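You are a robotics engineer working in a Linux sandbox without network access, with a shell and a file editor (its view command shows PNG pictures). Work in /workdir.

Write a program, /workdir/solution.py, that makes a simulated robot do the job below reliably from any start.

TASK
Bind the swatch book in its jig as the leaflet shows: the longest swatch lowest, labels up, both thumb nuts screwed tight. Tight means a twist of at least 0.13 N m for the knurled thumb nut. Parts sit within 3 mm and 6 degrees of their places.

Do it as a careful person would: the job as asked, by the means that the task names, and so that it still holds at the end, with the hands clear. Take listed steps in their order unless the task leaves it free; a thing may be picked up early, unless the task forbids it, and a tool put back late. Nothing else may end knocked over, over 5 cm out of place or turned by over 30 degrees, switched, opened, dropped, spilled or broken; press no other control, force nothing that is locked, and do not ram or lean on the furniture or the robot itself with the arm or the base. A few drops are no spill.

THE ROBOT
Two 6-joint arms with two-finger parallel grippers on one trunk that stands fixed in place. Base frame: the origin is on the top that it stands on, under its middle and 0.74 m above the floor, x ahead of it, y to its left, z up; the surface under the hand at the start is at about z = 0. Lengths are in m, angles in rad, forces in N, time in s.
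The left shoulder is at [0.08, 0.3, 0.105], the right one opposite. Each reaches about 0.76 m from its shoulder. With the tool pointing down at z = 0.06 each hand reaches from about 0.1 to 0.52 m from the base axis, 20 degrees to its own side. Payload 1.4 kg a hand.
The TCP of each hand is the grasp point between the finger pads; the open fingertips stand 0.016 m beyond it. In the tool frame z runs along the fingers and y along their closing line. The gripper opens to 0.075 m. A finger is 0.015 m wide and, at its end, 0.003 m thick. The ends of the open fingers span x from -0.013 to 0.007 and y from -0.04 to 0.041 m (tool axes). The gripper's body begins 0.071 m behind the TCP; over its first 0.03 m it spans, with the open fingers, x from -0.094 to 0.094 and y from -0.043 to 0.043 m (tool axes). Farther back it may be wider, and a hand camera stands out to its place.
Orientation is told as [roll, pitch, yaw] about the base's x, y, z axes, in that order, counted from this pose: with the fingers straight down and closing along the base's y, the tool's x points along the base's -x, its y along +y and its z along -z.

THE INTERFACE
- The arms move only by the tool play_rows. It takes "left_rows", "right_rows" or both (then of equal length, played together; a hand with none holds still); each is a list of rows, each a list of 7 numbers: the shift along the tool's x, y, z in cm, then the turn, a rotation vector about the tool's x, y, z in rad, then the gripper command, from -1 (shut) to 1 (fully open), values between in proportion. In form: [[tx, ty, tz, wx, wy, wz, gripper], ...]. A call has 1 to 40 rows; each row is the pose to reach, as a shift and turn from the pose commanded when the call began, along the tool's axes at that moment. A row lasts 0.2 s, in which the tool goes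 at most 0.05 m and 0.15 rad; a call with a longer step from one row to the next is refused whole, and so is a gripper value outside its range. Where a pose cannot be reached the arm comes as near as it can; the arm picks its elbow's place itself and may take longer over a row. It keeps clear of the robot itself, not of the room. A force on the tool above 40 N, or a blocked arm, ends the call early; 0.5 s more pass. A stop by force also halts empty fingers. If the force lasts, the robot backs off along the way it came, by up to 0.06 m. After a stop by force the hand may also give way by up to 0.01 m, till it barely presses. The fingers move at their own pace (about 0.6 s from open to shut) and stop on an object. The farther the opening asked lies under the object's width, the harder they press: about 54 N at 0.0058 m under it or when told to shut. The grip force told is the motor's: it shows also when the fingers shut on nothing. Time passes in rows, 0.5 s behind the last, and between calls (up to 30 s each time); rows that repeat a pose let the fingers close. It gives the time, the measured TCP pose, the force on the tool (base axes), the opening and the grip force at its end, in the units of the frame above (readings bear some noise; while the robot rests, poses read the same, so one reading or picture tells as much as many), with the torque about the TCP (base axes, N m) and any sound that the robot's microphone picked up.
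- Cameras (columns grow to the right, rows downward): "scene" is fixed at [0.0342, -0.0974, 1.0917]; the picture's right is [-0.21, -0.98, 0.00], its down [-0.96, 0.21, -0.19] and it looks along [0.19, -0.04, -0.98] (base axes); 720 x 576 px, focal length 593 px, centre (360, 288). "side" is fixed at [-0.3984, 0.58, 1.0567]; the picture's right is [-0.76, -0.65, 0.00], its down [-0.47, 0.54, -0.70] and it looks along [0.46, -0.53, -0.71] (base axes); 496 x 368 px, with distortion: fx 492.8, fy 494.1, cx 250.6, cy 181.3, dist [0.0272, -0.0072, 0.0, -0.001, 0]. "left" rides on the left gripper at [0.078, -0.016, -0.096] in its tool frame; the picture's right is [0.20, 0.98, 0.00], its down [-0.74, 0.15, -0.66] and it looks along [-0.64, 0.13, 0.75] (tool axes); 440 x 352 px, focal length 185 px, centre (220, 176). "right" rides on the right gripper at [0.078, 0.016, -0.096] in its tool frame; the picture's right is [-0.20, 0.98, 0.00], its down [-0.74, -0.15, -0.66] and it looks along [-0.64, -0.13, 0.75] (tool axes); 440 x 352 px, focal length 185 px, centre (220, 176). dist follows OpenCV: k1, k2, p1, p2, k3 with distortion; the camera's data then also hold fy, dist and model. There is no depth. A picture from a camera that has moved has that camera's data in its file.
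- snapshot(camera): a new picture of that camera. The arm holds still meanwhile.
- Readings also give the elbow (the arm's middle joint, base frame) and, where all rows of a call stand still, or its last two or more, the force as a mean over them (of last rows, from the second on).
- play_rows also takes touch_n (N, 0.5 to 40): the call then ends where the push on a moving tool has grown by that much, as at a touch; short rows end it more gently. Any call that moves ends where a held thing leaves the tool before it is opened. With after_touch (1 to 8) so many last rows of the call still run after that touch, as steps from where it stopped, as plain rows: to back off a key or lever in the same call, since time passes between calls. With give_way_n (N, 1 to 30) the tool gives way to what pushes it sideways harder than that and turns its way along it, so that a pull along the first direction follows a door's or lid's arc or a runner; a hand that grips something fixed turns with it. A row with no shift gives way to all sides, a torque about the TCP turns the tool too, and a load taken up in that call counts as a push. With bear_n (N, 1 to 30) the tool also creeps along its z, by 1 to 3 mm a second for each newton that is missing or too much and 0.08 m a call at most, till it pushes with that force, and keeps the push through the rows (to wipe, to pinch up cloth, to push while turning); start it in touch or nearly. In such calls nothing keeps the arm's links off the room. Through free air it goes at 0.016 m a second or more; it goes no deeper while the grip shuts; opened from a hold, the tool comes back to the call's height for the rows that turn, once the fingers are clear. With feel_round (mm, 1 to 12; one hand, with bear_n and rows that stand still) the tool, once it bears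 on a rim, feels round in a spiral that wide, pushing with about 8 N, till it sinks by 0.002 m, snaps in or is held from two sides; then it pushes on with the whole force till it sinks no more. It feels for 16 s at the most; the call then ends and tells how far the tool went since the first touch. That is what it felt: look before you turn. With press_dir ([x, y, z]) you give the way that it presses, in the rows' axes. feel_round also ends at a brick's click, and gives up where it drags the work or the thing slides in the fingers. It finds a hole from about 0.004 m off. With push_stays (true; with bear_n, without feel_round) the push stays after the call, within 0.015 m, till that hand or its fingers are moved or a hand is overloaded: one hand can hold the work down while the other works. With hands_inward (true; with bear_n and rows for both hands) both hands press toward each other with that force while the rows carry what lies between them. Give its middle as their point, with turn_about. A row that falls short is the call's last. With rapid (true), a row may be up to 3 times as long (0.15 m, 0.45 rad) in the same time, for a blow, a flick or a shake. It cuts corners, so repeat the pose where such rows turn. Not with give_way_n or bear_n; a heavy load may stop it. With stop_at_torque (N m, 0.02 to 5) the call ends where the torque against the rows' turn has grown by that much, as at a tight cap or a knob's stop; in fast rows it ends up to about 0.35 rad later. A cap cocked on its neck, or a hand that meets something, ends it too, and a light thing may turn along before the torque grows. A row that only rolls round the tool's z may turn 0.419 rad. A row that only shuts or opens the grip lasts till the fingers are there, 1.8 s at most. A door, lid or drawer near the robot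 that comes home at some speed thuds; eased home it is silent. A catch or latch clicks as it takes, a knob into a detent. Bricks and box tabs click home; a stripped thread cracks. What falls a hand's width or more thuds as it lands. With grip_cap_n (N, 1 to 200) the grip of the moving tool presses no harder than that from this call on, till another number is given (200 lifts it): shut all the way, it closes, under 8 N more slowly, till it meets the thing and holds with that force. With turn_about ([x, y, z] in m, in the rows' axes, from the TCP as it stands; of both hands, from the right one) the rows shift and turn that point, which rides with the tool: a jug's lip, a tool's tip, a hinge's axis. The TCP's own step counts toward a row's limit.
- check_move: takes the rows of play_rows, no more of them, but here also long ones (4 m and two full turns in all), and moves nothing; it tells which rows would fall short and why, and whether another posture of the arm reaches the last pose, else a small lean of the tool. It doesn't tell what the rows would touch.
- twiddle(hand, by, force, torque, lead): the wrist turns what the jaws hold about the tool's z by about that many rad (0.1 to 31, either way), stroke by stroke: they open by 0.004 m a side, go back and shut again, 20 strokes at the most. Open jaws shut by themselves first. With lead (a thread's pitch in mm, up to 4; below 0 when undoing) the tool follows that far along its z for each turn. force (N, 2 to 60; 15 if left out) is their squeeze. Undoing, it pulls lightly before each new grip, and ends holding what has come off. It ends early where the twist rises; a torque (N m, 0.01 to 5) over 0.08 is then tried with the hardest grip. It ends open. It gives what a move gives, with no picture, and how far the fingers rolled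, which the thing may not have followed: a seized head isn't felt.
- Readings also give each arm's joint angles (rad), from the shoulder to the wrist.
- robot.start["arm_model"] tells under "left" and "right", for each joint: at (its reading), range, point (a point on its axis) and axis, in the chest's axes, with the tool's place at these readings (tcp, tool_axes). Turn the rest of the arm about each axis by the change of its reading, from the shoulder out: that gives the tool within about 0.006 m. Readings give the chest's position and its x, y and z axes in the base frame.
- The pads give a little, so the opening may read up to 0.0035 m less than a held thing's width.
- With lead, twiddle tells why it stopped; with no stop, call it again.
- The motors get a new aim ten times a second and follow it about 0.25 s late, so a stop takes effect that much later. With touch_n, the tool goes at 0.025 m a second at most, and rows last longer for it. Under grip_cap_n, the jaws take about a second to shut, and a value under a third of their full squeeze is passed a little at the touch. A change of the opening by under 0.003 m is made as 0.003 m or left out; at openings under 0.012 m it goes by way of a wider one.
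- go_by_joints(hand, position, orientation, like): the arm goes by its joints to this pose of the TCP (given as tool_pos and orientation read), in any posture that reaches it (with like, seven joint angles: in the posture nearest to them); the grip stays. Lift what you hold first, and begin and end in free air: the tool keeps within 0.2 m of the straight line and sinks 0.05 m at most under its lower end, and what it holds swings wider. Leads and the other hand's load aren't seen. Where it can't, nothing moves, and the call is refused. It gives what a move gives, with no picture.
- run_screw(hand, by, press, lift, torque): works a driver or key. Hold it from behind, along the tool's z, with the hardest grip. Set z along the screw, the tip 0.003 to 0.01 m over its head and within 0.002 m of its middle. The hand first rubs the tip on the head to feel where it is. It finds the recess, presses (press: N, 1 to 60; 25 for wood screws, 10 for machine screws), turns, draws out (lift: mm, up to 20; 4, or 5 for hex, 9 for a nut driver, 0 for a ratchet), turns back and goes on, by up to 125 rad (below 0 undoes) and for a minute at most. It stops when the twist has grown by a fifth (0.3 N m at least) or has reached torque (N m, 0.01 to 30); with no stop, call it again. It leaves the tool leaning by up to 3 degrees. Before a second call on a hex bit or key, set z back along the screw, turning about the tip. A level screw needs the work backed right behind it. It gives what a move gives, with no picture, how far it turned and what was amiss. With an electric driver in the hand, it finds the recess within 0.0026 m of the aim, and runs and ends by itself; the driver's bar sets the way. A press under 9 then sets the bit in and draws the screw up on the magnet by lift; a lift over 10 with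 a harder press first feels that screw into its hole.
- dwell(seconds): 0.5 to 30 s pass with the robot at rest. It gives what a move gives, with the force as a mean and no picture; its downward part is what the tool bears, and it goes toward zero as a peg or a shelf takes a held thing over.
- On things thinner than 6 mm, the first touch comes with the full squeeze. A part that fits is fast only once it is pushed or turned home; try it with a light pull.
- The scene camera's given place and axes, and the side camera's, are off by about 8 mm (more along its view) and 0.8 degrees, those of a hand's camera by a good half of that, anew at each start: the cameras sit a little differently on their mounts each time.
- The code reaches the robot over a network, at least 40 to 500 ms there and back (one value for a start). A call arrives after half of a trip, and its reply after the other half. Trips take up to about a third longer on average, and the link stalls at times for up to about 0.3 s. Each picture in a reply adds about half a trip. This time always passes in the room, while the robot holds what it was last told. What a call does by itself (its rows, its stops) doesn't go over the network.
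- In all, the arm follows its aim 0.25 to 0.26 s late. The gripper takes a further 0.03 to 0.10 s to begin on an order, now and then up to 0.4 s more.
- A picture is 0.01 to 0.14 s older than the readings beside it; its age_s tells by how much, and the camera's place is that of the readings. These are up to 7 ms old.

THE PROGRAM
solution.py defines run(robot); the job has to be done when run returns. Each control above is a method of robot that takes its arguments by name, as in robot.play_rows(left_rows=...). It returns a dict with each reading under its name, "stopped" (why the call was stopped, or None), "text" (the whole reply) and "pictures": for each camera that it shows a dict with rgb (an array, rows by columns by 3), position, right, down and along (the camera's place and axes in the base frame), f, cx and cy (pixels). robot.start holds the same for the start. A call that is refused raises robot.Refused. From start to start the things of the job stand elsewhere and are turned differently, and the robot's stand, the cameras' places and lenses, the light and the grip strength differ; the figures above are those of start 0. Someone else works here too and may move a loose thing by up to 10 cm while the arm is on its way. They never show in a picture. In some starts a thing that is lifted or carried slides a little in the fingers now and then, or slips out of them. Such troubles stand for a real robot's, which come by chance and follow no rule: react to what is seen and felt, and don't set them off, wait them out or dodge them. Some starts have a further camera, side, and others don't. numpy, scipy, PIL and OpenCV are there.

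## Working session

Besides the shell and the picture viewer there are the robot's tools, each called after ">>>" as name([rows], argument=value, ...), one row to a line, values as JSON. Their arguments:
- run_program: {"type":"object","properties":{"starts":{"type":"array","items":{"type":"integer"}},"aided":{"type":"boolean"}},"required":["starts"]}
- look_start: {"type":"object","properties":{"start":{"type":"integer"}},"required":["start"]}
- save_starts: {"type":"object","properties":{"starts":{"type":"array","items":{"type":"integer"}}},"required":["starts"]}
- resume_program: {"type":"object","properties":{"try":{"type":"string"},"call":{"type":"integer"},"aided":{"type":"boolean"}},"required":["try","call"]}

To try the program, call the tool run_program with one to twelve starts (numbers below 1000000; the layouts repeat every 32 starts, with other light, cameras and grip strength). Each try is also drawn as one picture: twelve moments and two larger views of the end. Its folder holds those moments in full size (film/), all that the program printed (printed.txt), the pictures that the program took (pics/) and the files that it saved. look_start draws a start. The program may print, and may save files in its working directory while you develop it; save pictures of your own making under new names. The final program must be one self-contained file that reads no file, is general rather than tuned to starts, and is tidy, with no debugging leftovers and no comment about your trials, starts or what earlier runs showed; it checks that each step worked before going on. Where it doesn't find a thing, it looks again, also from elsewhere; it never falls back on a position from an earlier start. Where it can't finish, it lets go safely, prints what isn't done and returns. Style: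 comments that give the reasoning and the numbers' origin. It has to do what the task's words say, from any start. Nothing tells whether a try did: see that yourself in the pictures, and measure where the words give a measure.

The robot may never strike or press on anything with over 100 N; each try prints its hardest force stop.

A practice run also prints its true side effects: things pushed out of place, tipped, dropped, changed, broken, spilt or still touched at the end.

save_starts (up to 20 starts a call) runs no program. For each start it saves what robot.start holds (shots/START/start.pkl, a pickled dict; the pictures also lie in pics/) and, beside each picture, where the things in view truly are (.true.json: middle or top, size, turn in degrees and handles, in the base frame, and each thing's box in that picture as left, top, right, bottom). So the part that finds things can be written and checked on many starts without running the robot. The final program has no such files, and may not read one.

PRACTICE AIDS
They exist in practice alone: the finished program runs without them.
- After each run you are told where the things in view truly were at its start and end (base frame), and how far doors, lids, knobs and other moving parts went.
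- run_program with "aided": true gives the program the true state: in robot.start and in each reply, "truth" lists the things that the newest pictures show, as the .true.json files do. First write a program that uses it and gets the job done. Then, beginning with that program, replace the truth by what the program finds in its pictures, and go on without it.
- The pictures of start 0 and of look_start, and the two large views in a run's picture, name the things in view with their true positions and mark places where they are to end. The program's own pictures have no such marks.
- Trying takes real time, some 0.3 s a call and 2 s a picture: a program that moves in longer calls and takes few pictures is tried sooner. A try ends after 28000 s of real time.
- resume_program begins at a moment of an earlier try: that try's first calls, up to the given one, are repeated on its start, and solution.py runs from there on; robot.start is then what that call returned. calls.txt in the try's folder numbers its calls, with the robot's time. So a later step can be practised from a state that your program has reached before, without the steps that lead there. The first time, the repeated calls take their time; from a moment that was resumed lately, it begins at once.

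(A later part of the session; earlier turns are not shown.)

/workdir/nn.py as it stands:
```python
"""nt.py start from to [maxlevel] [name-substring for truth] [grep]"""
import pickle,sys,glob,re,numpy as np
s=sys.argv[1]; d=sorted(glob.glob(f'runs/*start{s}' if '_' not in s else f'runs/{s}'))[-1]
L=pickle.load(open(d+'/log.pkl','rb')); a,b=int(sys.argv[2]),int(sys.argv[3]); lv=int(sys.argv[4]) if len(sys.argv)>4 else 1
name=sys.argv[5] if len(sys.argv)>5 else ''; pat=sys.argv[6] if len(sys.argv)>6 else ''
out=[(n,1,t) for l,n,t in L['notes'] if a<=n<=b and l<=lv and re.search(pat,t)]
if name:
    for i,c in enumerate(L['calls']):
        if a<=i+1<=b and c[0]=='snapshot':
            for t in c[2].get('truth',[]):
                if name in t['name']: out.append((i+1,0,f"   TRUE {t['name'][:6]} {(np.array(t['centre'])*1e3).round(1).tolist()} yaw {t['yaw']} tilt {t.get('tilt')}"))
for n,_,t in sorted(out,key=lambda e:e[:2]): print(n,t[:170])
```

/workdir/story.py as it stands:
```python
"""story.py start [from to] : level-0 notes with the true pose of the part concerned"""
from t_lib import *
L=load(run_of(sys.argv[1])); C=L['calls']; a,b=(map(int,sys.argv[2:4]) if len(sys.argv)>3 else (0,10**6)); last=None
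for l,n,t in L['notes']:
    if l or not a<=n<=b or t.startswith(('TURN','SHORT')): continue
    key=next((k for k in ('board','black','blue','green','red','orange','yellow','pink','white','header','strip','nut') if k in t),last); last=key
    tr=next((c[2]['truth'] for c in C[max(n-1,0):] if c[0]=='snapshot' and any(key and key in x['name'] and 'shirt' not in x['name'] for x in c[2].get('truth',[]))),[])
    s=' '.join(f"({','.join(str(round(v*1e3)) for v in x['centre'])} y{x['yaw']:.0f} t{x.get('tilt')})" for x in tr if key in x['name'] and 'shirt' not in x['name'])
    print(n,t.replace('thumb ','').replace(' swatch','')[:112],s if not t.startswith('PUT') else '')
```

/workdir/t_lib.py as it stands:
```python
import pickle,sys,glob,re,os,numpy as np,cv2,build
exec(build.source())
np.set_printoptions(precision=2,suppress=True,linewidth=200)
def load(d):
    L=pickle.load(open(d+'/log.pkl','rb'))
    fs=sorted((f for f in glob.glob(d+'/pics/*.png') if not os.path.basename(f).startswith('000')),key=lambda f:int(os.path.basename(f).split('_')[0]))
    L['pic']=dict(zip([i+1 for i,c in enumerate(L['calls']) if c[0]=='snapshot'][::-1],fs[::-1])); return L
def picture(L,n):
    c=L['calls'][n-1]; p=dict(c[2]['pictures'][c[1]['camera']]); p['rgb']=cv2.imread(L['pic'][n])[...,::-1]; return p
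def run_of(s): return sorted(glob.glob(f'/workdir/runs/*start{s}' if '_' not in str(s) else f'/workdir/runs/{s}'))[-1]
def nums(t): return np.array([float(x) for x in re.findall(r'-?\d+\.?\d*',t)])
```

>>> run_program(starts=[86,88,89,91,92,93,94,95,99,104,110,114], aided=true)

```text
start 86: the program ran to its end; ended at 1461 s after 772 calls; force stops 0; side effects: none; picture: runs/024_start86/film.png
truly, at the start (base frame, m): back board middle [0.492, 0.062, 0.025], turned 92.0 degrees; black swatch card middle [0.261, -0.471, 0.014], turned -86.0 degrees; blue swatch card middle [0.181, 0.004, 0.014], turned -101.0 degrees; green swatch card middle [0.213, 0.171, 0.014], turned -101.0 degrees; red swatch card middle [0.249, -0.302, 0.014], turned -86.0 degrees; orange swatch card middle [0.197, 0.087, 0.014], turned -101.0 degrees; yellow swatch card middle [0.267, -0.556, 0.014], turned -86.0 degrees; pink swatch card middle [0.165, -0.08, 0.014], turned -101.0 degrees; white swatch card middle [0.42, -0.54, 0.002], turned 122.0 degrees; header card middle [0.398, -0.327, 0.014], turned -92.0 degrees; binding strip middle [0.396, -0.407, 0.014], turned -92.0 degrees; knurled thumb nut middle [0.46, -0.224, 0.007], turned 121.0 degrees; knurled thumb nut middle [0.094, -0.458, 0.007], turned 23.0 degrees; ribbed rest middle [0.397, -0.362, 0.006], turned -92.0 degrees; binding leaflet middle [0.612, -0.226, 0.133], turned -90.0 degrees; ribbed rest middle [0.258, -0.427, 0.006], turned -86.0 degrees
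truly, at the end (base frame, m): back board middle [0.301, -0.2, 0.035], turned -90.0 degrees; black swatch card middle [0.292, -0.2, 0.016], turned -90.0 degrees; blue swatch card middle [0.298, -0.2, 0.02], turned -90.0 degrees; green swatch card middle [0.303, -0.201, 0.024], turned -90.0 degrees; red swatch card middle [0.309, -0.2, 0.028], turned -90.0 degrees; orange swatch card middle [0.317, -0.2, 0.032], turned -91.0 degrees; yellow swatch card middle [0.322, -0.201, 0.036], turned -91.0 degrees; pink swatch card middle [0.327, -0.201, 0.04], turned -91.0 degrees; white swatch card middle [0.335, -0.2, 0.044], turned -91.0 degrees; header card middle [0.343, -0.201, 0.047], turned -91.0 degrees; binding strip middle [0.343, -0.201, 0.051], turned -92.0 degrees; knurled thumb nut middle [0.32, -0.2, 0.059], turned 59.0 degrees; knurled thumb nut middle [0.365, -0.201, 0.059], turned 158.0 degrees
The book is bound, and both thumb nuts are tight.
calls 772 troubles 0 []

start 88: the program ran to its end; ended at 1672 s after 831 calls; force stops 0; side effects: none; picture: runs/024_start88/film.png
truly, at the start (base frame, m): back board middle [0.41, 0.4, 0.025], turned 7.0 degrees; black swatch card middle [0.174, -0.084, 0.014], turned -80.0 degrees; blue swatch card middle [0.184, 0.408, 0.014], turned -92.0 degrees; green swatch card middle [0.19, 0.577, 0.014], turned -92.0 degrees; red swatch card middle [0.145, 0.083, 0.014], turned -80.0 degrees; orange swatch card middle [0.187, 0.493, 0.014], turned -92.0 degrees; yellow swatch card middle [0.189, -0.168, 0.014], turned -80.0 degrees; pink swatch card middle [0.181, 0.323, 0.014], turned -92.0 degrees; white swatch card middle [0.397, -0.204, 0.002], turned 138.0 degrees; header card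 middle [0.363, -0.002, 0.014], turned -118.0 degrees; binding strip middle [0.326, -0.073, 0.014], turned -118.0 degrees; knurled thumb nut middle [0.341, 0.125, 0.007], turned 79.0 degrees; knurled thumb nut middle [0.538, -0.082, 0.007], turned -15.0 degrees; binding leaflet middle [0.601, 0.206, 0.133], turned -89.0 degrees; folded blue t-shirt middle [0.605, -0.26, 0.031], turned 3.0 degrees; folded blue t-shirt middle [0.603, -0.253, 0.01], turned 3.0 degrees
truly, at the end (base frame, m): back board middle [0.301, 0.2, 0.035], turned -90.0 degrees; black swatch card middle [0.291, 0.2, 0.016], turned -90.0 degrees; blue swatch card middle [0.297, 0.2, 0.02], turned -91.0 degrees; green swatch card middle [0.303, 0.201, 0.024], turned -91.0 degrees; red swatch card middle [0.309, 0.201, 0.028], turned -91.0 degrees; orange swatch card middle [0.315, 0.201, 0.032], turned -91.0 degrees; yellow swatch card middle [0.321, 0.2, 0.036], turned -91.0 degrees; pink swatch card middle [0.327, 0.2, 0.04], turned -91.0 degrees; white swatch card middle [0.333, 0.2, 0.044], turned -91.0 degrees; header card middle [0.343, 0.2, 0.047], turned -92.0 degrees; binding strip middle [0.342, 0.2, 0.051], turned -92.0 degrees; knurled thumb nut middle [0.32, 0.2, 0.059], turned -163.0 degrees; knurled thumb nut middle [0.365, 0.199, 0.059], turned -40.0 degrees
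The book is bound, and both thumb nuts are tight.
calls 831 troubles 2 []

start 89: the program ran to its end; ended at 1205 s after 560 calls; force stops 0; side effects: none; picture: runs/024_start89/film.png
truly, at the start (base frame, m): back board middle [0.364, 0.114, 0.025], turned 0.0 degrees; black swatch card middle [0.193, -0.383, 0.014], turned -91.0 degrees; blue swatch card middle [0.236, 0.115, 0.014], turned -97.0 degrees; green swatch card middle [0.257, 0.284, 0.014], turned -97.0 degrees; red swatch card middle [0.196, -0.213, 0.014], turned -91.0 degrees; orange swatch card middle [0.247, 0.2, 0.014], turned -97.0 degrees; yellow swatch card middle [0.192, -0.468, 0.014], turned -91.0 degrees; pink swatch card middle [0.225, 0.031, 0.014], turned -97.0 degrees; white swatch card middle [0.337, -0.298, 0.017], turned 157.0 degrees; header card middle [0.373, -0.294, 0.014], turned -112.0 degrees; binding strip middle [0.344, -0.369, 0.014], turned -110.0 degrees; knurled thumb nut middle [0.398, -0.45, 0.007], turned -151.0 degrees; knurled thumb nut middle [0.417, -0.507, 0.007], turned -82.0 degrees; ribbed rest middle [0.36, -0.326, 0.006], turned -111.0 degrees; binding leaflet middle [0.564, -0.134, 0.133], turned -87.0 degrees; ribbed rest middle [0.241, 0.155, 0.006], turned -97.0 degrees
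truly, at the end (base frame, m): back board middle [0.3, -0.101, 0.035], turned -90.0 degrees; black swatch card middle [0.292, -0.101, 0.016], turned -89.0 degrees; blue swatch card middle [0.236, 0.115, 0.014], turned -97.0 degrees; green swatch card middle [0.257, 0.284, 0.014], turned -97.0 degrees; red swatch card middle [0.196, -0.213, 0.014], turned -91.0 degrees; orange swatch card middle [0.247, 0.2, 0.014], turned -97.0 degrees; yellow swatch card middle [0.192, -0.468, 0.014], turned -91.0 degrees; pink swatch card middle [0.225, 0.031, 0.014], turned -97.0 degrees; white swatch card middle [0.337, -0.298, 0.017], turned 157.0 degrees; header card middle [0.373, -0.294, 0.014], turned -112.0 degrees; binding strip middle [0.344, -0.369, 0.014], turned -110.0 degrees; knurled thumb nut middle [0.398, -0.45, 0.007], turned -151.0 degrees; knurled thumb nut middle [0.417, -0.507, 0.007], turned -82.0 degrees
Not finished, because the blue swatch is nowhere to be seen. Still to be bound or tightened: blue swatch, green swatch, red swatch, orange swatch, yellow swatch, pink swatch, white swatch, header card, binding strip, first thumb nut, second thumb nut.
calls 560 troubles 20 []

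start 91: the program ran to its end; ended at 1709 s after 888 calls; force stops 0; side effects: none; picture: runs/024_start91/film.png
truly, at the start (base frame, m): back board middle [0.398, 0.42, 0.025], turned -3.0 degrees; black swatch card middle [0.177, -0.102, 0.014], turned -81.0 degrees; blue swatch card middle [0.265, 0.388, 0.014], turned -89.0 degrees; green swatch card middle [0.261, 0.558, 0.014], turned -89.0 degrees; red swatch card middle [0.15, 0.066, 0.014], turned -81.0 degrees; orange swatch card middle [0.263, 0.473, 0.014], turned -89.0 degrees; yellow swatch card middle [0.191, -0.185, 0.014], turned -81.0 degrees; pink swatch card middle [0.267, 0.303, 0.014], turned -89.0 degrees; white swatch card middle [0.325, -0.09, 0.009], turned -169.0 degrees; header card middle [0.323, 0.054, 0.014], turned -92.0 degrees; binding strip middle [0.321, -0.026, 0.014], turned -92.0 degrees; knurled thumb nut middle [0.391, -0.225, 0.007], turned 162.0 degrees; knurled thumb nut middle [0.5, -0.083, 0.007], turned -156.0 degrees; binding leaflet middle [0.573, 0.23, 0.133], turned -84.0 degrees; ribbed rest middle [0.264, 0.428, 0.006], turned -89.0 degrees; folded blue t-shirt middle [0.605, -0.26, 0.031], turned 3.0 degrees
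truly, at the end (base frame, m): back board middle [0.301, 0.2, 0.035], turned -90.0 degrees; black swatch card middle [0.291, 0.201, 0.016], turned -91.0 degrees; blue swatch card middle [0.297, 0.201, 0.02], turned -91.0 degrees; green swatch card middle [0.304, 0.201, 0.024], turned -91.0 degrees; red swatch card middle [0.31, 0.201, 0.028], turned -91.0 degrees; orange swatch card middle [0.316, 0.201, 0.032], turned -91.0 degrees; yellow swatch card middle [0.322, 0.201, 0.036], turned -91.0 degrees; pink swatch card middle [0.328, 0.201, 0.04], turned -91.0 degrees; white swatch card middle [0.334, 0.2, 0.044], turned -91.0 degrees; header card middle [0.342, 0.2, 0.047], turned -91.0 degrees; binding strip middle [0.342, 0.2, 0.051], turned -92.0 degrees; knurled thumb nut middle [0.32, 0.2, 0.059], turned 77.0 degrees; knurled thumb nut middle [0.365, 0.2, 0.059], turned 130.0 degrees
The book is bound, and both thumb nuts are tight.
calls 888 troubles 2 []

start 92: the program ran to its end; ended at 1761 s after 887 calls; force stops 0; side effects: none; picture: runs/024_start92/film.png
truly, at the start (base frame, m): back board middle [0.406, 0.297, 0.025], turned 174.0 degrees; black swatch card middle [0.251, -0.208, 0.014], turned -97.0 degrees; blue swatch card middle [0.246, 0.313, 0.014], turned -74.0 degrees; green swatch card middle [0.198, 0.476, 0.014], turned -74.0 degrees; red swatch card middle [0.271, -0.039, 0.014], turned -97.0 degrees; orange swatch card middle [0.222, 0.394, 0.014], turned -74.0 degrees; yellow swatch card middle [0.241, -0.292, 0.014], turned -97.0 degrees; pink swatch card middle [0.269, 0.231, 0.014], turned -74.0 degrees; white swatch card middle [0.407, -0.177, 0.002], turned 99.0 degrees; header card middle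 [0.403, -0.017, 0.014], turned -80.0 degrees; binding strip middle [0.417, -0.096, 0.014], turned -80.0 degrees; knurled thumb nut middle [0.384, -0.24, 0.007], turned -7.0 degrees; knurled thumb nut middle [0.352, -0.314, 0.007], turned 112.0 degrees; ribbed rest middle [0.234, 0.351, 0.006], turned -74.0 degrees; ribbed rest middle [0.257, -0.163, 0.006], turned -97.0 degrees; binding leaflet middle [0.607, 0.175, 0.133], turned -91.0 degrees
truly, at the end (base frame, m): back board middle [0.301, 0.1, 0.035], turned -90.0 degrees; black swatch card middle [0.291, 0.101, 0.016], turned -90.0 degrees; blue swatch card middle [0.297, 0.101, 0.02], turned -90.0 degrees; green swatch card middle [0.303, 0.101, 0.024], turned -91.0 degrees; red swatch card middle [0.309, 0.101, 0.028], turned -91.0 degrees; orange swatch card middle [0.315, 0.101, 0.032], turned -91.0 degrees; yellow swatch card middle [0.321, 0.1, 0.036], turned -90.0 degrees; pink swatch card middle [0.327, 0.1, 0.04], turned -91.0 degrees; white swatch card middle [0.333, 0.099, 0.044], turned -90.0 degrees; header card middle [0.341, 0.1, 0.047], turned -91.0 degrees; binding strip middle [0.341, 0.1, 0.051], turned -92.0 degrees; knurled thumb nut middle [0.32, 0.1, 0.059], turned 141.0 degrees; knurled thumb nut middle [0.365, 0.1, 0.059], turned -144.0 degrees
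The book is bound, and both thumb nuts are tight.
calls 887 troubles 0 []

start 93: the program ran to its end; ended at 1756 s after 857 calls; force stops 0; side effects: none; picture: runs/024_start93/film.png
truly, at the start (base frame, m): back board middle [0.397, 0.431, 0.025], turned -94.0 degrees; black swatch card middle [0.194, -0.121, 0.014], turned -90.0 degrees; blue swatch card middle [0.182, 0.399, 0.014], turned -92.0 degrees; green swatch card middle [0.187, 0.569, 0.014], turned -92.0 degrees; red swatch card middle [0.192, 0.049, 0.014], turned -90.0 degrees; orange swatch card middle [0.185, 0.484, 0.014], turned -92.0 degrees; yellow swatch card middle [0.194, -0.206, 0.014], turned -90.0 degrees; pink swatch card middle [0.18, 0.314, 0.014], turned -92.0 degrees; white swatch card middle [0.365, -0.204, 0.002], turned -128.0 degrees; header card middle [0.343, 0.063, 0.014], turned -53.0 degrees; binding strip middle [0.391, -0.001, 0.014], turned -53.0 degrees; knurled thumb nut middle [0.355, -0.081, 0.007], turned 150.0 degrees; knurled thumb nut middle [0.405, -0.111, 0.007], turned -64.0 degrees; binding leaflet middle [0.56, 0.136, 0.133], turned -91.0 degrees; folded blue t-shirt middle [0.605, -0.26, 0.031], turned 3.0 degrees; folded blue t-shirt middle [0.603, -0.253, 0.01], turned 3.0 degrees
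truly, at the end (base frame, m): back board middle [0.3, 0.2, 0.035], turned -90.0 degrees; black swatch card middle [0.291, 0.199, 0.016], turned -90.0 degrees; blue swatch card middle [0.297, 0.2, 0.02], turned -90.0 degrees; green swatch card middle [0.304, 0.2, 0.024], turned -91.0 degrees; red swatch card middle [0.31, 0.2, 0.028], turned -91.0 degrees; orange swatch card middle [0.315, 0.2, 0.032], turned -91.0 degrees; yellow swatch card middle [0.321, 0.201, 0.036], turned -90.0 degrees; pink swatch card middle [0.328, 0.2, 0.04], turned -91.0 degrees; white swatch card middle [0.333, 0.2, 0.044], turned -91.0 degrees; header card middle [0.341, 0.199, 0.047], turned -91.0 degrees; binding strip middle [0.341, 0.199, 0.051], turned -92.0 degrees; knurled thumb nut middle [0.364, 0.199, 0.059], turned -81.0 degrees; knurled thumb nut middle [0.319, 0.2, 0.059], turned 71.0 degrees
The book is bound, and both thumb nuts are tight.
calls 857 troubles 0 []

start 94: the program ran to its end; ended at 2368 s after 1247 calls; force stops 0; side effects: none; picture: runs/024_start94/film.png
truly, at the start (base frame, m): back board middle [0.377, 0.263, 0.025], turned -1.0 degrees; black swatch card middle [0.249, -0.288, 0.014], turned -86.0 degrees; blue swatch card middle [0.233, 0.244, 0.014], turned -86.0 degrees; green swatch card middle [0.222, 0.413, 0.014], turned -86.0 degrees; red swatch card middle [0.238, -0.118, 0.014], turned -86.0 degrees; orange swatch card middle [0.228, 0.328, 0.014], turned -86.0 degrees; yellow swatch card middle [0.255, -0.373, 0.014], turned -86.0 degrees; pink swatch card middle [0.239, 0.159, 0.014], turned -86.0 degrees; white swatch card middle [0.327, 0.009, 0.012], turned 21.0 degrees; header card middle [0.393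, -0.136, 0.014], turned -81.0 degrees; binding strip middle [0.406, -0.215, 0.014], turned -81.0 degrees; knurled thumb nut middle [0.41, -0.313, 0.007], turned -132.0 degrees; knurled thumb nut middle [0.328, -0.443, 0.007], turned -20.0 degrees; ribbed rest middle [0.399, -0.17, 0.006], turned -81.0 degrees; ribbed rest middle [0.246, -0.243, 0.006], turned -86.0 degrees; ribbed rest middle [0.231, 0.284, 0.006], turned -86.0 degrees
truly, at the end (base frame, m): back board middle [0.3, 0.0, 0.035], turned -90.0 degrees; black swatch card middle [0.291, 0.001, 0.016], turned -90.0 degrees; blue swatch card middle [0.297, 0.001, 0.02], turned -90.0 degrees; green swatch card middle [0.303, 0.0, 0.024], turned -91.0 degrees; red swatch card middle [0.309, -0.001, 0.028], turned -91.0 degrees; orange swatch card middle [0.315, -0.001, 0.032], turned -91.0 degrees; yellow swatch card middle [0.322, 0.0, 0.036], turned -91.0 degrees; pink swatch card middle [0.327, 0.0, 0.04], turned -91.0 degrees; white swatch card middle [0.333, 0.0, 0.044], turned -91.0 degrees; header card middle [0.342, 0.0, 0.047], turned -92.0 degrees; binding strip middle [0.341, 0.0, 0.051], turned -92.0 degrees; knurled thumb nut middle [0.364, -0.001, 0.059], turned -126.0 degrees; knurled thumb nut middle [0.319, 0.0, 0.059], turned 131.0 degrees
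The book is bound, and both thumb nuts are tight.
calls 1247 troubles 10 []

start 95: the program ran to its end; ended at 1887 s after 954 calls; force stops 0; side effects: none; picture: runs/024_start95/film.png
truly, at the start (base frame, m): back board middle [0.375, 0.267, 0.025], turned 5.0 degrees; black swatch card middle [0.254, -0.28, 0.014], turned -80.0 degrees; blue swatch card middle [0.205, 0.215, 0.014], turned -94.0 degrees; green swatch card middle [0.216, 0.384, 0.014], turned -94.0 degrees; red swatch card middle [0.224, -0.113, 0.014], turned -80.0 degrees; orange swatch card middle [0.211, 0.3, 0.014], turned -94.0 degrees; yellow swatch card middle [0.27, -0.363, 0.014], turned -80.0 degrees; pink swatch card middle [0.2, 0.13, 0.014], turned -94.0 degrees; white swatch card middle [0.292, 0.01, 0.012], turned -112.0 degrees; header card middle [0.403, -0.134, 0.014], turned -88.0 degrees; binding strip middle [0.406, -0.214, 0.014], turned -88.0 degrees; knurled thumb nut middle [0.402, -0.291, 0.007], turned -71.0 degrees; knurled thumb nut middle [0.433, -0.342, 0.007], turned 118.0 degrees; ribbed rest middle [0.404, -0.169, 0.006], turned -88.0 degrees; ribbed rest middle [0.246, -0.236, 0.006], turned -80.0 degrees; ribbed rest middle [0.208, 0.255, 0.006], turned -94.0 degrees
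truly, at the end (base frame, m): back board middle [0.3, 0.0, 0.035], turned -90.0 degrees; black swatch card middle [0.291, 0.0, 0.016], turned -91.0 degrees; blue swatch card middle [0.297, 0.0, 0.02], turned -91.0 degrees; green swatch card middle [0.303, 0.0, 0.024], turned -90.0 degrees; red swatch card middle [0.31, 0.0, 0.028], turned -90.0 degrees; orange swatch card middle [0.315, 0.001, 0.032], turned -91.0 degrees; yellow swatch card middle [0.321, -0.001, 0.036], turned -91.0 degrees; pink swatch card middle [0.327, -0.001, 0.04], turned -91.0 degrees; white swatch card middle [0.333, -0.001, 0.044], turned -91.0 degrees; header card middle [0.341, -0.001, 0.047], turned -91.0 degrees; binding strip middle [0.341, -0.001, 0.051], turned -92.0 degrees; knurled thumb nut middle [0.364, -0.001, 0.059], turned 146.0 degrees; knurled thumb nut middle [0.319, 0.0, 0.059], turned 139.0 degrees
The book is bound, and both thumb nuts are tight.
calls 954 troubles 0 []

start 99: the program ran to its end; ended at 1622 s after 811 calls; force stops 0; side effects: none; picture: runs/024_start99/film.png
truly, at the start (base frame, m): back board middle [0.364, 0.393, 0.025], turned -21.0 degrees; black swatch card middle [0.184, -0.098, 0.014], turned -90.0 degrees; blue swatch card middle [0.195, 0.4, 0.014], turned -89.0 degrees; green swatch card middle [0.192, 0.569, 0.014], turned -89.0 degrees; red swatch card middle [0.183, 0.072, 0.014], turned -90.0 degrees; orange swatch card middle [0.193, 0.485, 0.014], turned -89.0 degrees; yellow swatch card middle [0.184, -0.183, 0.014], turned -90.0 degrees; pink swatch card middle [0.196, 0.315, 0.014], turned -89.0 degrees; white swatch card middle [0.136, -0.018, 0.012], turned 41.0 degrees; header card middle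 [0.393, 0.039, 0.014], turned -125.0 degrees; binding strip middle [0.346, -0.027, 0.014], turned -125.0 degrees; knurled thumb nut middle [0.413, -0.127, 0.007], turned -80.0 degrees; knurled thumb nut middle [0.29, -0.264, 0.007], turned 129.0 degrees; binding leaflet middle [0.566, 0.224, 0.133], turned -87.0 degrees; folded blue t-shirt middle [0.605, -0.26, 0.031], turned 3.0 degrees; folded blue t-shirt middle [0.603, -0.253, 0.01], turned 3.0 degrees
truly, at the end (base frame, m): back board middle [0.301, 0.2, 0.035], turned -90.0 degrees; black swatch card middle [0.293, 0.201, 0.016], turned -90.0 degrees; blue swatch card middle [0.297, 0.2, 0.02], turned -91.0 degrees; green swatch card middle [0.303, 0.199, 0.024], turned -90.0 degrees; red swatch card middle [0.309, 0.199, 0.028], turned -90.0 degrees; orange swatch card middle [0.315, 0.199, 0.032], turned -90.0 degrees; yellow swatch card middle [0.321, 0.199, 0.036], turned -90.0 degrees; pink swatch card middle [0.327, 0.199, 0.04], turned -90.0 degrees; white swatch card middle [0.334, 0.199, 0.044], turned -90.0 degrees; header card middle [0.341, 0.199, 0.047], turned -91.0 degrees; binding strip middle [0.341, 0.2, 0.051], turned -90.0 degrees; knurled thumb nut middle [0.32, 0.2, 0.059], turned -162.0 degrees; knurled thumb nut middle [0.365, 0.199, 0.059], turned 13.0 degrees
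The book is bound, and both thumb nuts are tight.
calls 811 troubles 0 []

start 104: the program ran to its end; ended at 1576 s after 767 calls; force stops 0; side effects: none; picture: runs/024_start104/film.png
truly, at the start (base frame, m): back board middle [0.388, 0.17, 0.025], turned 164.0 degrees; black swatch card middle [0.247, -0.523, 0.014], turned -88.0 degrees; blue swatch card middle [0.168, 0.02, 0.014], turned -102.0 degrees; green swatch card middle [0.203, 0.187, 0.014], turned -102.0 degrees; red swatch card middle [0.241, -0.353, 0.014], turned -88.0 degrees; orange swatch card middle [0.186, 0.104, 0.014], turned -102.0 degrees; yellow swatch card middle [0.25, -0.608, 0.014], turned -88.0 degrees; pink swatch card middle [0.151, -0.063, 0.014], turned -102.0 degrees; white swatch card middle [0.274, -0.439, 0.014], turned 93.0 degrees; header card middle [0.418, -0.326, 0.014], turned -101.0 degrees; binding strip middle [0.403, -0.405, 0.014], turned -101.0 degrees; knurled thumb nut middle [0.433, -0.582, 0.007], turned 137.0 degrees; knurled thumb nut middle [0.578, -0.473, 0.007], turned -84.0 degrees; ribbed rest middle [0.412, -0.36, 0.006], turned -101.0 degrees; binding leaflet middle [0.593, -0.223, 0.133], turned -89.0 degrees; folded grey t-shirt middle [0.613, 0.26, 0.031], turned -3.0 degrees
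truly, at the end (base frame, m): back board middle [0.301, -0.2, 0.035], turned -90.0 degrees; black swatch card middle [0.291, -0.2, 0.016], turned -91.0 degrees; blue swatch card middle [0.297, -0.199, 0.02], turned -91.0 degrees; green swatch card middle [0.303, -0.2, 0.024], turned -90.0 degrees; red swatch card middle [0.309, -0.2, 0.028], turned -91.0 degrees; orange swatch card middle [0.315, -0.2, 0.032], turned -91.0 degrees; yellow swatch card middle [0.322, -0.2, 0.036], turned -91.0 degrees; pink swatch card middle [0.328, -0.201, 0.04], turned -91.0 degrees; white swatch card middle [0.333, -0.201, 0.044], turned -91.0 degrees; header card middle [0.342, -0.2, 0.047], turned -91.0 degrees; binding strip middle [0.342, -0.201, 0.051], turned -91.0 degrees; knurled thumb nut middle [0.365, -0.201, 0.059], turned 92.0 degrees; knurled thumb nut middle [0.32, -0.2, 0.059], turned -42.0 degrees
The book is bound, and both thumb nuts are tight.
calls 767 troubles 1 []

start 110: the program ran to its end; ended at 1551 s after 806 calls; force stops 0; side effects: none; picture: runs/024_start110/film.png
truly, at the start (base frame, m): back board middle [0.322, 0.075, 0.025], turned -138.0 degrees; black swatch card middle [0.433, -0.468, 0.014], turned -67.0 degrees; blue swatch card middle [0.213, -0.004, 0.014], turned -54.0 degrees; green swatch card middle [0.113, 0.133, 0.014], turned -54.0 degrees; red swatch card middle [0.366, -0.311, 0.014], turned -67.0 degrees; orange swatch card middle [0.163, 0.064, 0.014], turned -54.0 degrees; yellow swatch card middle [0.466, -0.546, 0.014], turned -67.0 degrees; pink swatch card middle [0.264, -0.073, 0.014], turned -54.0 degrees; white swatch card middle [0.532, -0.296, 0.002], turned 40.0 degrees; header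 card middle [0.523, -0.201, 0.014], turned -43.0 degrees; binding strip middle [0.581, -0.255, 0.014], turned -43.0 degrees; knurled thumb nut middle [0.456, -0.134, 0.007], turned -81.0 degrees; knurled thumb nut middle [0.679, -0.321, 0.007], turned -137.0 degrees; folded grey t-shirt middle [0.249, 0.405, 0.031], turned 42.0 degrees; folded grey t-shirt middle [0.241, 0.4, 0.01], turned 43.0 degrees; ribbed rest middle [0.415, -0.426, 0.006], turned -67.0 degrees
truly, at the end (base frame, m): back board middle [0.354, -0.141, 0.035], turned -45.0 degrees; black swatch card middle [0.347, -0.148, 0.016], turned -45.0 degrees; blue swatch card middle [0.351, -0.143, 0.02], turned -45.0 degrees; green swatch card middle [0.356, -0.139, 0.024], turned -45.0 degrees; red swatch card middle [0.359, -0.135, 0.028], turned -46.0 degrees; orange swatch card middle [0.364, -0.13, 0.032], turned -46.0 degrees; yellow swatch card middle [0.37, -0.126, 0.036], turned -45.0 degrees; pink swatch card middle [0.372, -0.122, 0.04], turned -45.0 degrees; white swatch card middle [0.378, -0.117, 0.044], turned -46.0 degrees; header card middle [0.384, -0.112, 0.047], turned -46.0 degrees; binding strip middle [0.383, -0.112, 0.051], turned -47.0 degrees; knurled thumb nut middle [0.399, -0.096, 0.059], turned -24.0 degrees; knurled thumb nut middle [0.367, -0.128, 0.059], turned -109.0 degrees; brown-lidded stock tub middle [-0.081, 0.696, 0.048], turned -75.0 degrees; low button pot middle [-0.389, 0.552, 0.025], turned -45.0 degrees; tall button pot middle [-0.453, 0.615, 0.037], turned -45.0 degrees
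The book is bound, and both thumb nuts are tight.
calls 806 troubles 1 []

start 114: the program ran to its end; ended at 2401 s after 1094 calls; force stops 0; side effects: none; picture: runs/024_start114/film.png
truly, at the start (base frame, m): back board middle [0.397, 0.096, 0.025], turned -18.0 degrees; black swatch card middle [0.236, -0.515, 0.014], turned -96.0 degrees; blue swatch card middle [0.166, -0.014, 0.014], turned -79.0 degrees; green swatch card middle [0.133, 0.153, 0.014], turned -79.0 degrees; red swatch card middle [0.253, -0.346, 0.014], turned -96.0 degrees; orange swatch card middle [0.149, 0.069, 0.014], turned -79.0 degrees; yellow swatch card middle [0.227, -0.6, 0.014], turned -96.0 degrees; pink swatch card middle [0.183, -0.097, 0.014], turned -79.0 degrees; white swatch card middle [0.297, -0.169, 0.012], turned -46.0 degrees; header card middle [0.396, -0.348, 0.014], turned -78.0 degrees; binding strip middle [0.413, -0.426, 0.014], turned -78.0 degrees; knurled thumb nut middle [0.255, -0.264, 0.007], turned -13.0 degrees; knurled thumb nut middle [0.427, -0.538, 0.007], turned -22.0 degrees; ribbed rest middle [0.404, -0.382, 0.006], turned -78.0 degrees; binding leaflet middle [0.605, -0.208, 0.133], turned -92.0 degrees; folded grey t-shirt middle [0.613, 0.26, 0.031], turned -3.0 degrees
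truly, at the end (base frame, m): back board middle [0.301, -0.2, 0.035], turned -90.0 degrees; black swatch card middle [0.291, -0.199, 0.016], turned -90.0 degrees; blue swatch card middle [0.297, -0.2, 0.02], turned -91.0 degrees; green swatch card middle [0.304, -0.2, 0.024], turned -91.0 degrees; red swatch card middle [0.309, -0.199, 0.028], turned -91.0 degrees; orange swatch card middle [0.316, -0.199, 0.032], turned -91.0 degrees; yellow swatch card middle [0.322, -0.2, 0.036], turned -91.0 degrees; pink swatch card middle [0.328, -0.2, 0.04], turned -91.0 degrees; white swatch card middle [0.334, -0.2, 0.044], turned -91.0 degrees; header card middle [0.342, -0.2, 0.047], turned -91.0 degrees; binding strip middle [0.342, -0.201, 0.051], turned -91.0 degrees; knurled thumb nut middle [0.255, -0.264, 0.007], turned -13.0 degrees; knurled thumb nut middle [0.32, -0.2, 0.059], turned -22.0 degrees
Not finished, because the second thumb nut is nowhere to be seen. Still to be bound or tightened: second thumb nut.
calls 1094 troubles 21 []
```

```bash
cd /workdir; python story.py 89 | cut -c1-170 | head -40; echo; python story.py 114 | cut -c1-190 | tail -32
```

```text
11 PICK back board left cost 0.95 G -42.1 -10.0 flip True (364,114,25 y0 t0)
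50 PUT back board [-0.07 0.18 -1.33 0.58 -0.12 -0.48] 
55 PICK black right cost 0.10 G 0.00 -0.00 flip False (193,-383,14 y-91 t0)
90 PUT black [-0.30 -0.21 1.52 -0.09 0.25 -0.00] 
115 TROUBLE the blue is nowhere to be seen (236,115,14 y-97 t0)
138 TROUBLE the blue is nowhere to be seen (236,115,14 y-97 t0)
161 TROUBLE the blue is nowhere to be seen (236,115,14 y-97 t0)
184 TROUBLE the blue is nowhere to be seen (236,115,14 y-97 t0)
207 TROUBLE the blue is nowhere to be seen (236,115,14 y-97 t0)
230 TROUBLE the blue is nowhere to be seen (236,115,14 y-97 t0)
253 TROUBLE the blue is nowhere to be seen (236,115,14 y-97 t0)
276 TROUBLE the blue is nowhere to be seen (236,115,14 y-97 t0)
299 TROUBLE the blue is nowhere to be seen (236,115,14 y-97 t0)
322 TROUBLE the blue is nowhere to be seen (236,115,14 y-97 t0)
345 TROUBLE the blue is nowhere to be seen (236,115,14 y-97 t0)
368 TROUBLE the blue is nowhere to be seen (236,115,14 y-97 t0)
391 TROUBLE the blue is nowhere to be seen (236,115,14 y-97 t0)
414 TROUBLE the blue is nowhere to be seen (236,115,14 y-97 t0)
437 TROUBLE the blue is nowhere to be seen (236,115,14 y-97 t0)
460 TROUBLE the blue is nowhere to be seen (236,115,14 y-97 t0)
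483 TROUBLE the blue is nowhere to be seen (236,115,14 y-97 t0)
506 TROUBLE the blue is nowhere to be seen (236,115,14 y-97 t0)
529 TROUBLE the blue is nowhere to be seen (236,115,14 y-97 t0)
552 TROUBLE the blue is nowhere to be seen (236,115,14 y-97 t0)

380 PICK binding strip right cost 0.00 G 0.00 -0.00 flip False (413,-426,14 y-78 t0)
407 PUT binding strip [-0.27 -0.66 -0.03 -0.56 -0.12 0.78] 
412 PICK first nut right cost -0.01 G 0.00 -0.00 flip False (255,-264,7 y-13 t0) (427,-538,7 y-22 t0)
465 PUT first nut 0.00 0.00 1.63 [1.63 -0.72 -1.69] 
578 PICK second nut left cost 6.1 G 0.00 0.00 slant False tip False spot [360.0 -60.0 0.79] (255,-264,7 y-13 t0) (320,-200,59 y-22 t0)
584 TROUBLE the second nut is not where it was (255,-264,7 y-13 t0) (320,-200,59 y-22 t0)
611 PICK second nut left cost 6.1 G 0.00 0.00 slant False tip False spot [360.0 -60.0 2.4] (255,-264,7 y-13 t0) (320,-200,59 y-22 t0)
617 TROUBLE the second nut is not where it was (255,-264,7 y-13 t0) (320,-200,59 y-22 t0)
644 PICK second nut left cost 6.1 G 0.00 0.00 slant False tip False spot [360.0 -60.0 1.83] (255,-264,7 y-13 t0) (320,-200,59 y-22 t0)
650 TROUBLE the second nut is not where it was (255,-264,7 y-13 t0) (320,-200,59 y-22 t0)
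677 PICK second nut left cost 6.1 G 0.00 0.00 slant False tip False spot [360.0 -60.0 1.83] (255,-264,7 y-13 t0) (320,-200,59 y-22 t0)
683 TROUBLE the second nut is not where it was (255,-264,7 y-13 t0) (320,-200,59 y-22 t0)
710 PICK second nut left cost 6.6 G -3.6 20.0 slant False tip False spot [360.0 -60.0 -1.83] (255,-264,7 y-13 t0) (320,-200,59 y-22 t0)
716 TROUBLE the second nut is not where it was (255,-264,7 y-13 t0) (320,-200,59 y-22 t0)
743 PICK second nut left cost 7.0 G -3.6 20.0 slant False tip False spot [360.0 -60.0 -1.83] (255,-264,7 y-13 t0) (320,-200,59 y-22 t0)
749 TROUBLE the second nut is not where it was (255,-264,7 y-13 t0) (320,-200,59 y-22 t0)
776 PICK second nut left cost 6.3 G -6.0 30.0 slant False tip False spot [360.0 -60.0 -1.83] (255,-264,7 y-13 t0) (320,-200,59 y-22 t0)
782 TROUBLE the second nut is not where it was (255,-264,7 y-13 t0) (320,-200,59 y-22 t0)
800 TROUBLE the second nut is nowhere to be seen (255,-264,7 y-13 t0) (320,-200,59 y-22 t0)
823 TROUBLE the second nut is nowhere to be seen (255,-264,7 y-13 t0) (320,-200,59 y-22 t0)
846 TROUBLE the second nut is nowhere to be seen (255,-264,7 y-13 t0) (320,-200,59 y-22 t0)
869 TROUBLE the second nut is nowhere to be seen (255,-264,7 y-13 t0) (320,-200,59 y-22 t0)
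892 TROUBLE the second nut is nowhere to be seen (255,-264,7 y-13 t0) (320,-200,59 y-22 t0)
915 TROUBLE the second nut is nowhere to be seen (255,-264,7 y-13 t0) (320,-200,59 y-22 t0)
938 TROUBLE the second nut is nowhere to be seen (255,-264,7 y-13 t0) (320,-200,59 y-22 t0)
961 TROUBLE the second nut is nowhere to be seen (255,-264,7 y-13 t0) (320,-200,59 y-22 t0)
993 PICK second nut left cost 7.3 G -3.0 30.0 slant False tip False spot [360.0 -60.0 -1.83] (255,-264,7 y-13 t0) (320,-200,59 y-22 t0)
999 TROUBLE the second nut is not where it was (255,-264,7 y-13 t0) (320,-200,59 y-22 t0)
1017 TROUBLE the second nut is nowhere to be seen (255,-264,7 y-13 t0) (320,-200,59 y-22 t0)
1040 TROUBLE the second nut is nowhere to be seen (255,-264,7 y-13 t0) (320,-200,59 y-22 t0)
1063 TROUBLE the second nut is nowhere to be seen (255,-264,7 y-13 t0) (320,-200,59 y-22 t0)
1086 TROUBLE the second nut is nowhere to be seen (255,-264,7 y-13 t0) (320,-200,59 y-22 t0)
```

```bash
cd /workdir && grep -E "^0 [0-9]+ (TROUBLE|MISS|CRASH|SHORT|DRAG|POSTURE)" runs/024_start{86,88,91,92,93,94,95,99,104,110}/notes.txt | sed 's/runs.024_start//; s/.notes.txt//' | cut -c1-150
```

```text
86:0 120 MISS black swatch 0.00 0.00
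86:0 129 MISS black swatch 1.50 0.00
86:0 143 MISS black swatch 0.75 -1.30
86:0 157 MISS black swatch 0.75 1.30
86:0 488 MISS first thumb nut 0.00 0.00 1.11 [1.08 -0.08 -1.75]
86:0 499 MISS first thumb nut 1.50 0.00 0.95 [1.85 -0.27 -1.80]
86:0 508 MISS first thumb nut 0.75 -1.30 1.00 [1.35 -1.34 -1.74]
88:0 49 MISS back board 0.00 0.00
88:0 420 SHORT left 0.03 t: 693.9
88:0 421 TROUBLE the left arm was stopped: stopped in row 14 (left hand): the held thing left the tool; the commanded pose is now the measured one
88:0 483 TROUBLE the first thumb nut is not where it was
91:0 54 TROUBLE the back board is not to be seen in its place
91:0 517 SHORT left 0.04 t: 811.4
91:0 518 TROUBLE the left arm was stopped: stopped in row 6 (left hand): the held thing left the tool; the commanded pose is now the measured one
92:0 226 MISS orange swatch 0.00 0.00
92:0 288 MISS yellow swatch 0.00 0.00
92:0 302 MISS yellow swatch 1.50 0.00
93:0 47 MISS back board 0.00 0.00
93:0 65 MISS back board 1.50 0.00
94:0 18 TROUBLE there is no room for the fingers beside the white swatch
94:0 22 DRAG white swatch left [-32.7 37.9 0.00]
94:0 47 TROUBLE there is no room for the fingers beside the white swatch
94:0 51 DRAG white swatch left [-4.5 49.8 -0.00]
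94:0 76 TROUBLE there is no room for the fingers beside the white swatch
94:0 80 DRAG white swatch left [4.3 49.8 -0.00]
94:0 105 TROUBLE there is no room for the fingers beside the white swatch
94:0 109 DRAG white swatch left [8.2 49.3 -0.00]
94:0 134 TROUBLE there is no room for the fingers beside the white swatch
94:0 138 DRAG white swatch left [10.8 48.8 -0.00]
94:0 163 TROUBLE there is no room for the fingers beside the white swatch
94:0 175 POSTURE white swatch Swatch 1.71 False
94:0 175 TROUBLE the white swatch lies another way than it seemed
94:0 440 SHORT left 0.13 t: 916.9
94:0 441 TROUBLE the left arm was stopped: stopped in row 19 (left hand): the held thing left the tool; the commanded pose is now the measured one
94:0 586 MISS pink swatch 0.00 0.00
94:0 623 SHORT left 0.03 t: 1218.0
94:0 624 TROUBLE the left arm was stopped: stopped in row 6 (left hand): the held thing left the tool; the commanded pose is now the measured one
94:0 639 TROUBLE the white swatch is not where it was
94:0 675 MISS white swatch 0.00 0.00
95:0 449 MISS binding strip 0.00 0.00
95:0 461 MISS binding strip 1.50 0.00
95:0 471 MISS binding strip 0.75 -1.30
95:0 491 MISS binding strip 0.75 1.30
95:0 560 MISS first thumb nut 0.00 0.00 0.31 [0.42 -0.03 -1.11]
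99:0 47 MISS back board 0.00 0.00
99:0 258 MISS orange swatch 0.00 0.00
104:0 115 MISS black swatch 0.00 0.00
104:0 176 SHORT left 0.03 t: 329.3
104:0 177 TROUBLE the left arm was stopped: stopped in row 8 (left hand): the held thing left the tool; the commanded pose is now the measured one
110:0 637 TROUBLE the fingers meet something beside the second thumb nut
```

```bash
cd /workdir && python nn.py 89 0 140 1 "" "scene|jig " | head -24; python nn.py 114 0 720 1 "" "scene.*nut"; python nn.py 94 0 230 1 "white" "PICK|TROUBLE|DRAG|dragged|scene white|ink|POST" | cut -c1-130
```

```text
11 jig 0.73 [296.6 -97.8 0.00] 0.02 leaflet [168.2 -32.0 1.88]
11 scene blue swatch 0.55 [273.1 113.8 12.0] -0.11 in sight 1.00
11 scene green swatch 0.35 [287.8 284.8 12.0] -0.14 in sight 1.00
11 scene red swatch 0.59 [223.9 -214.0 12.0] -0.02 in sight 1.00
11 scene orange swatch 0.41 [265.7 199.2 12.0] -0.18 in sight 1.00
11 scene yellow swatch 0.73 [210.3 -469.0 12.0] -0.02 in sight 1.00
11 scene pink swatch 0.71 [232.9 31.3 12.0] -0.12 in sight 1.00
11 scene back board 0.77 [357.0 158.5 -0.00] 1.58 in sight 1.00
11 scene black swatch 0.78 [239.1 -384.3 12.0] -0.01 in sight 0.86
11 scene white swatch 0.88 [329.7 -296.9 8.0] -1.96 in sight 1.00
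11 scene header card 0.77 [367.8 -294.0 12.0] 2.8 in sight 1.00
11 scene binding strip 0.87 [339.8 -368.8 12.0] 2.8 in sight 1.00
11 scene first thumb nut 0.83 [413.5 -502.8 0.00] 0.00 in sight 1.00
11 scene second thumb nut 0.82 [393.6 -446.2 0.00] -0.00 in sight 1.00
17   find jig score 0.79 0.78 agree 0.37 0.86 off [4.4 4.8 3.1 -0.89 1.31 1.97]
17   jig True 0.86
19   find jig score 0.76 0.75 agree 0.86 0.86 off [1.84 -1.65 0.08 0.00 0.93 0.16]
19   jig True 7.4
40   find jig score 0.74 0.67 agree 0.63 0.63 off [-0.35 0.11 0.62 -0.12 0.75 -0.09]
40   jig True 7.6
43   find jig score 0.74 0.74 agree 0.57 0.57 off [-0.04 0.23 0.41 -0.04 0.58 -0.09]
43   jig True 3.6
55   find jig score 0.77 0.76 agree 0.91 0.91 off [0.65 0.18 -0.67 -0.43 0.32 0.08]
55   jig True 4.4
11 scene first thumb nut 0.81 [418.9 -542.0 -0.00] -0.00 in sight 1.00
11 scene second thumb nut 0.42 [470.8 511.0 -0.00] -0.00 in sight 1.00
12 scene second thumb nut 0.42 [148.6 497.8 -0.00] -0.00 in sight 1.00
22 scene second thumb nut 0.44 [156.0 498.7 -0.00] -0.00 in sight 1.00
40 scene second thumb nut 0.42 [623.0 446.8 -0.00] -0.00 in sight 1.00
41 scene second thumb nut 0.44 [161.8 503.1 -0.00] -0.00 in sight 1.00
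555 scene second thumb nut 0.44 [154.0 502.1 0.00] 0.00 in sight 1.00
562 scene second thumb nut 0.42 [616.2 453.2 0.00] 0.00 in sight 1.00
562 scene second thumb nut 0.42 [616.2 453.2 0.00] 0.00 in sight 1.00
569 scene second thumb nut 0.43 [390.8 516.5 0.00] 0.00 in sight 1.00
569 scene second thumb nut 0.43 [390.8 516.5 0.00] 0.00 in sight 1.00
588 scene second thumb nut 0.47 [474.6 516.2 0.00] 0.00 in sight 1.00
595 scene second thumb nut 0.47 [469.6 516.3 0.00] 0.00 in sight 1.00
595 scene second thumb nut 0.47 [469.6 516.3 0.00] 0.00 in sight 1.00
602 scene second thumb nut 0.57 [365.0 516.7 0.00] 0.00 in sight 1.00
602 scene second thumb nut 0.57 [365.0 516.7 0.00] 0.00 in sight 1.00
621 scene second thumb nut 0.46 [464.5 516.2 0.00] 0.00 in sight 1.00
628 scene second thumb nut 0.46 [482.7 516.2 0.00] 0.00 in sight 1.00
628 scene second thumb nut 0.46 [482.7 516.2 0.00] 0.00 in sight 1.00
635 scene second thumb nut 0.45 [455.4 516.6 0.00] 0.00 in sight 1.00
635 scene second thumb nut 0.45 [455.4 516.6 0.00] 0.00 in sight 1.00
654 scene second thumb nut 0.46 [536.4 515.3 0.00] 0.00 in sight 1.00
661 scene second thumb nut 0.49 [482.6 516.2 0.00] 0.00 in sight 1.00
661 scene second thumb nut 0.49 [482.6 516.2 0.00] 0.00 in sight 1.00
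668 scene second thumb nut 0.49 [480.9 516.0 0.00] 0.00 in sight 1.00
668 scene second thumb nut 0.49 [480.9 516.0 0.00] 0.00 in sight 1.00
687 scene second thumb nut 0.48 [540.3 514.7 0.00] 0.00 in sight 1.00
694 scene second thumb nut 0.48 [541.2 515.1 0.00] 0.00 in sight 1.00
694 scene second thumb nut 0.48 [541.2 515.1 0.00] 0.00 in sight 1.00
701 scene second thumb nut 0.47 [538.8 512.6 0.00] 0.00 in sight 1.00
701 scene second thumb nut 0.47 [538.8 512.6 0.00] 0.00 in sight 1.00
720 scene second thumb nut 0.47 [510.6 516.1 0.00] 0.00 in sight 1.00
5    TRUE white  [327.0, 9.0, 12.0] yaw 21.0 tilt 0
10    TRUE white  [327.0, 9.0, 12.0] yaw 21.0 tilt 0
11    TRUE white  [327.0, 9.0, 12.0] yaw 21.0 tilt 0
11 scene pink swatch 0.78 [265.4 167.8 12.0] 0.06 in sight 1.00
11 scene white swatch 0.90 [333.3 25.8 8.0] 1.93 in sight 1.00
12    TRUE white  [327.0, 9.0, 12.0] yaw 21.0 tilt 0
12 PICK white swatch right cost 28.3 G -2.1 10.0 slant False tip False spot [120.0 120.0 2.1]
18    TRUE white  [327.0, 9.0, 12.0] yaw 21.0 tilt 0
18 TROUBLE there is no room for the fingers beside the white swatch
22    TRUE white  [327.0, 9.0, 12.0] yaw 21.0 tilt 0
22 DRAG white swatch left [-32.7 37.9 0.00]
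28    TRUE white  [327.0, 9.0, 12.0] yaw 21.0 tilt 0
33   dragged [-22.2 26.3 0.20] [6.1 -7.8 3.2]
40    TRUE white  [308.0, 31.0, 12.0] yaw 21.0 tilt 0
40 scene white swatch 0.98 [306.5 41.0 8.0] 1.92 in sight 1.00
41    TRUE white  [308.0, 31.0, 12.0] yaw 21.0 tilt 0
41 PICK white swatch right cost 27.6 G -2.1 10.0 slant False tip False spot [120.0 120.0 2.1]
47    TRUE white  [308.0, 31.0, 12.0] yaw 21.0 tilt 0
47 TROUBLE there is no room for the fingers beside the white swatch
51    TRUE white  [308.0, 31.0, 12.0] yaw 21.0 tilt 0
51 DRAG white swatch left [-4.5 49.8 -0.00]
57    TRUE white  [308.0, 31.0, 12.0] yaw 21.0 tilt 0
62   dragged [-0.17 38.2 -6.0] [6.1 -6.0 2.2]
69    TRUE white  [307.0, 41.0, 12.0] yaw 19.0 tilt 0
69 scene white swatch 0.97 [305.6 49.2 8.0] 1.89 in sight 1.00
70    TRUE white  [307.0, 41.0, 12.0] yaw 19.0 tilt 0
70 PICK white swatch right cost 26.5 G -2.1 10.0 slant False tip False spot [120.0 120.0 2.1]
76    TRUE white  [307.0, 41.0, 12.0] yaw 19.0 tilt 0
76 TROUBLE there is no room for the fingers beside the white swatch
80    TRUE white  [307.0, 41.0, 12.0] yaw 19.0 tilt 0
80 DRAG white swatch left [4.3 49.8 -0.00]
86    TRUE white  [307.0, 41.0, 12.0] yaw 19.0 tilt 0
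91   dragged [2.1 46.5 -8.8] [6.1 -5.9 0.80]
98    TRUE white  [307.0, 47.0, 12.0] yaw 17.0 tilt 0
98 scene white swatch 0.97 [305.3 54.1 8.0] 1.86 in sight 1.00
99    TRUE white  [307.0, 47.0, 12.0] yaw 17.0 tilt 0
99 PICK white swatch right cost 26.8 G -2.1 10.0 slant False tip False spot [120.0 120.0 2.1]
105    TRUE white  [307.0, 47.0, 12.0] yaw 17.0 tilt 0
105 TROUBLE there is no room for the fingers beside the white swatch
109    TRUE white  [307.0, 47.0, 12.0] yaw 17.0 tilt 0
109 DRAG white swatch left [8.2 49.3 -0.00]
115    TRUE white  [307.0, 47.0, 12.0] yaw 17.0 tilt 0
120   dragged [6.1 44.6 -8.0] [6.0 -4.7 -0.10]
127    TRUE white  [307.0, 51.0, 12.0] yaw 17.0 tilt 0
127 scene white swatch 0.97 [305.1 58.9 8.0] 1.85 in sight 1.00
128    TRUE white  [307.0, 51.0, 12.0] yaw 17.0 tilt 0
128 PICK white swatch right cost 26.4 G -2.1 10.0 slant False tip False spot [120.0 120.0 2.1]
134    TRUE white  [307.0, 51.0, 12.0] yaw 17.0 tilt 0
134 TROUBLE there is no room for the fingers beside the white swatch
138    TRUE white  [307.0, 51.0, 12.0] yaw 17.0 tilt 0
138 DRAG white swatch left [10.8 48.8 -0.00]
144    TRUE white  [307.0, 51.0, 12.0] yaw 17.0 tilt 0
149   dragged [8.9 43.0 -8.1] [5.8 -4.6 0.70]
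156    TRUE white  [308.0, 57.0, 11.0] yaw 15.0 tilt 11
156 scene white swatch 0.95 [305.4 64.4 8.0] 1.87 in sight 1.00
157    TRUE white  [308.0, 57.0, 11.0] yaw 15.0 tilt 11
157 PICK white swatch right cost 1.51 G -14.1 10.0 slant False tip False spot [120.0 120.0 2.1]
163    TRUE white  [308.0, 57.0, 11.0] yaw 15.0 tilt 11
163 TROUBLE there is no room for the fingers beside the white swatch
167    TRUE white  [308.0, 57.0, 11.0] yaw 15.0 tilt 11
167 PICK white swatch left cost 3.7 G 4.1 20.0 slant False tip False spot [480.0 280.0 1.57]
173    TRUE white  [308.0, 57.0, 11.0] yaw 15.0 tilt 11
175    TRUE white  [308.0, 57.0, 11.0] yaw 15.0 tilt 11
175   ink 0.11
175 POSTURE white swatch Swatch 1.71 False
175 TROUBLE the white swatch lies another way than it seemed
181    TRUE white  [308.0, 57.0, 11.0] yaw 15.0 tilt 11
181 PICK white swatch left cost 6.5 G 27.4 10.0 slant False tip False spot [400.0 480.0 -1.05]
187    TRUE white  [308.0, 57.0, 11.0] yaw 15.0 tilt 11
189    TRUE white  [308.0, 57.0, 11.0] yaw 15.0 tilt 11
191    TRUE white  [308.0, 57.0, 11.0] yaw 15.0 tilt 11
193    TRUE white  [308.0, 57.0, 11.0] yaw 15.0 tilt 11
197    TRUE white  [308.0, 57.0, 12.0] yaw 14.0 tilt 11
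202    TRUE white  [396.0, 488.0, 85.0] yaw -150.0 tilt 1
211 PICK back board left cost 0.00 G -40.0 -0.00 flip False
216    TRUE white  [393.0, 487.0, 2.0] yaw -150.0 tilt 0
218    TRUE white  [393.0, 487.0, 2.0] yaw -150.0 tilt 0
223    TRUE white  [393.0, 487.0, 2.0] yaw -150.0 tilt 0
225    TRUE white  [393.0, 487.0, 2.0] yaw -150.0 tilt 0
227    TRUE white  [393.0, 487.0, 2.0] yaw -150.0 tilt 0
```

```bash
cd /workdir && python - <<'E'
import cv2,glob,numpy as np
ims=[]
for s,k in ((89,0),(114,-1),(94,0)):
    fs=sorted(f for f in glob.glob(f'runs/024_start{s}/pics/*scene.png') if '/000' not in f); fs.sort(key=lambda f:int(f.split('/')[-1].split('_')[0]))
    im=cv2.imread(fs[k if k>=0 else -3]); ims.append(im[60:460,60:680])
cv2.imwrite('v/a.png',np.hstack(ims))
E
```

```text
(no output)
```

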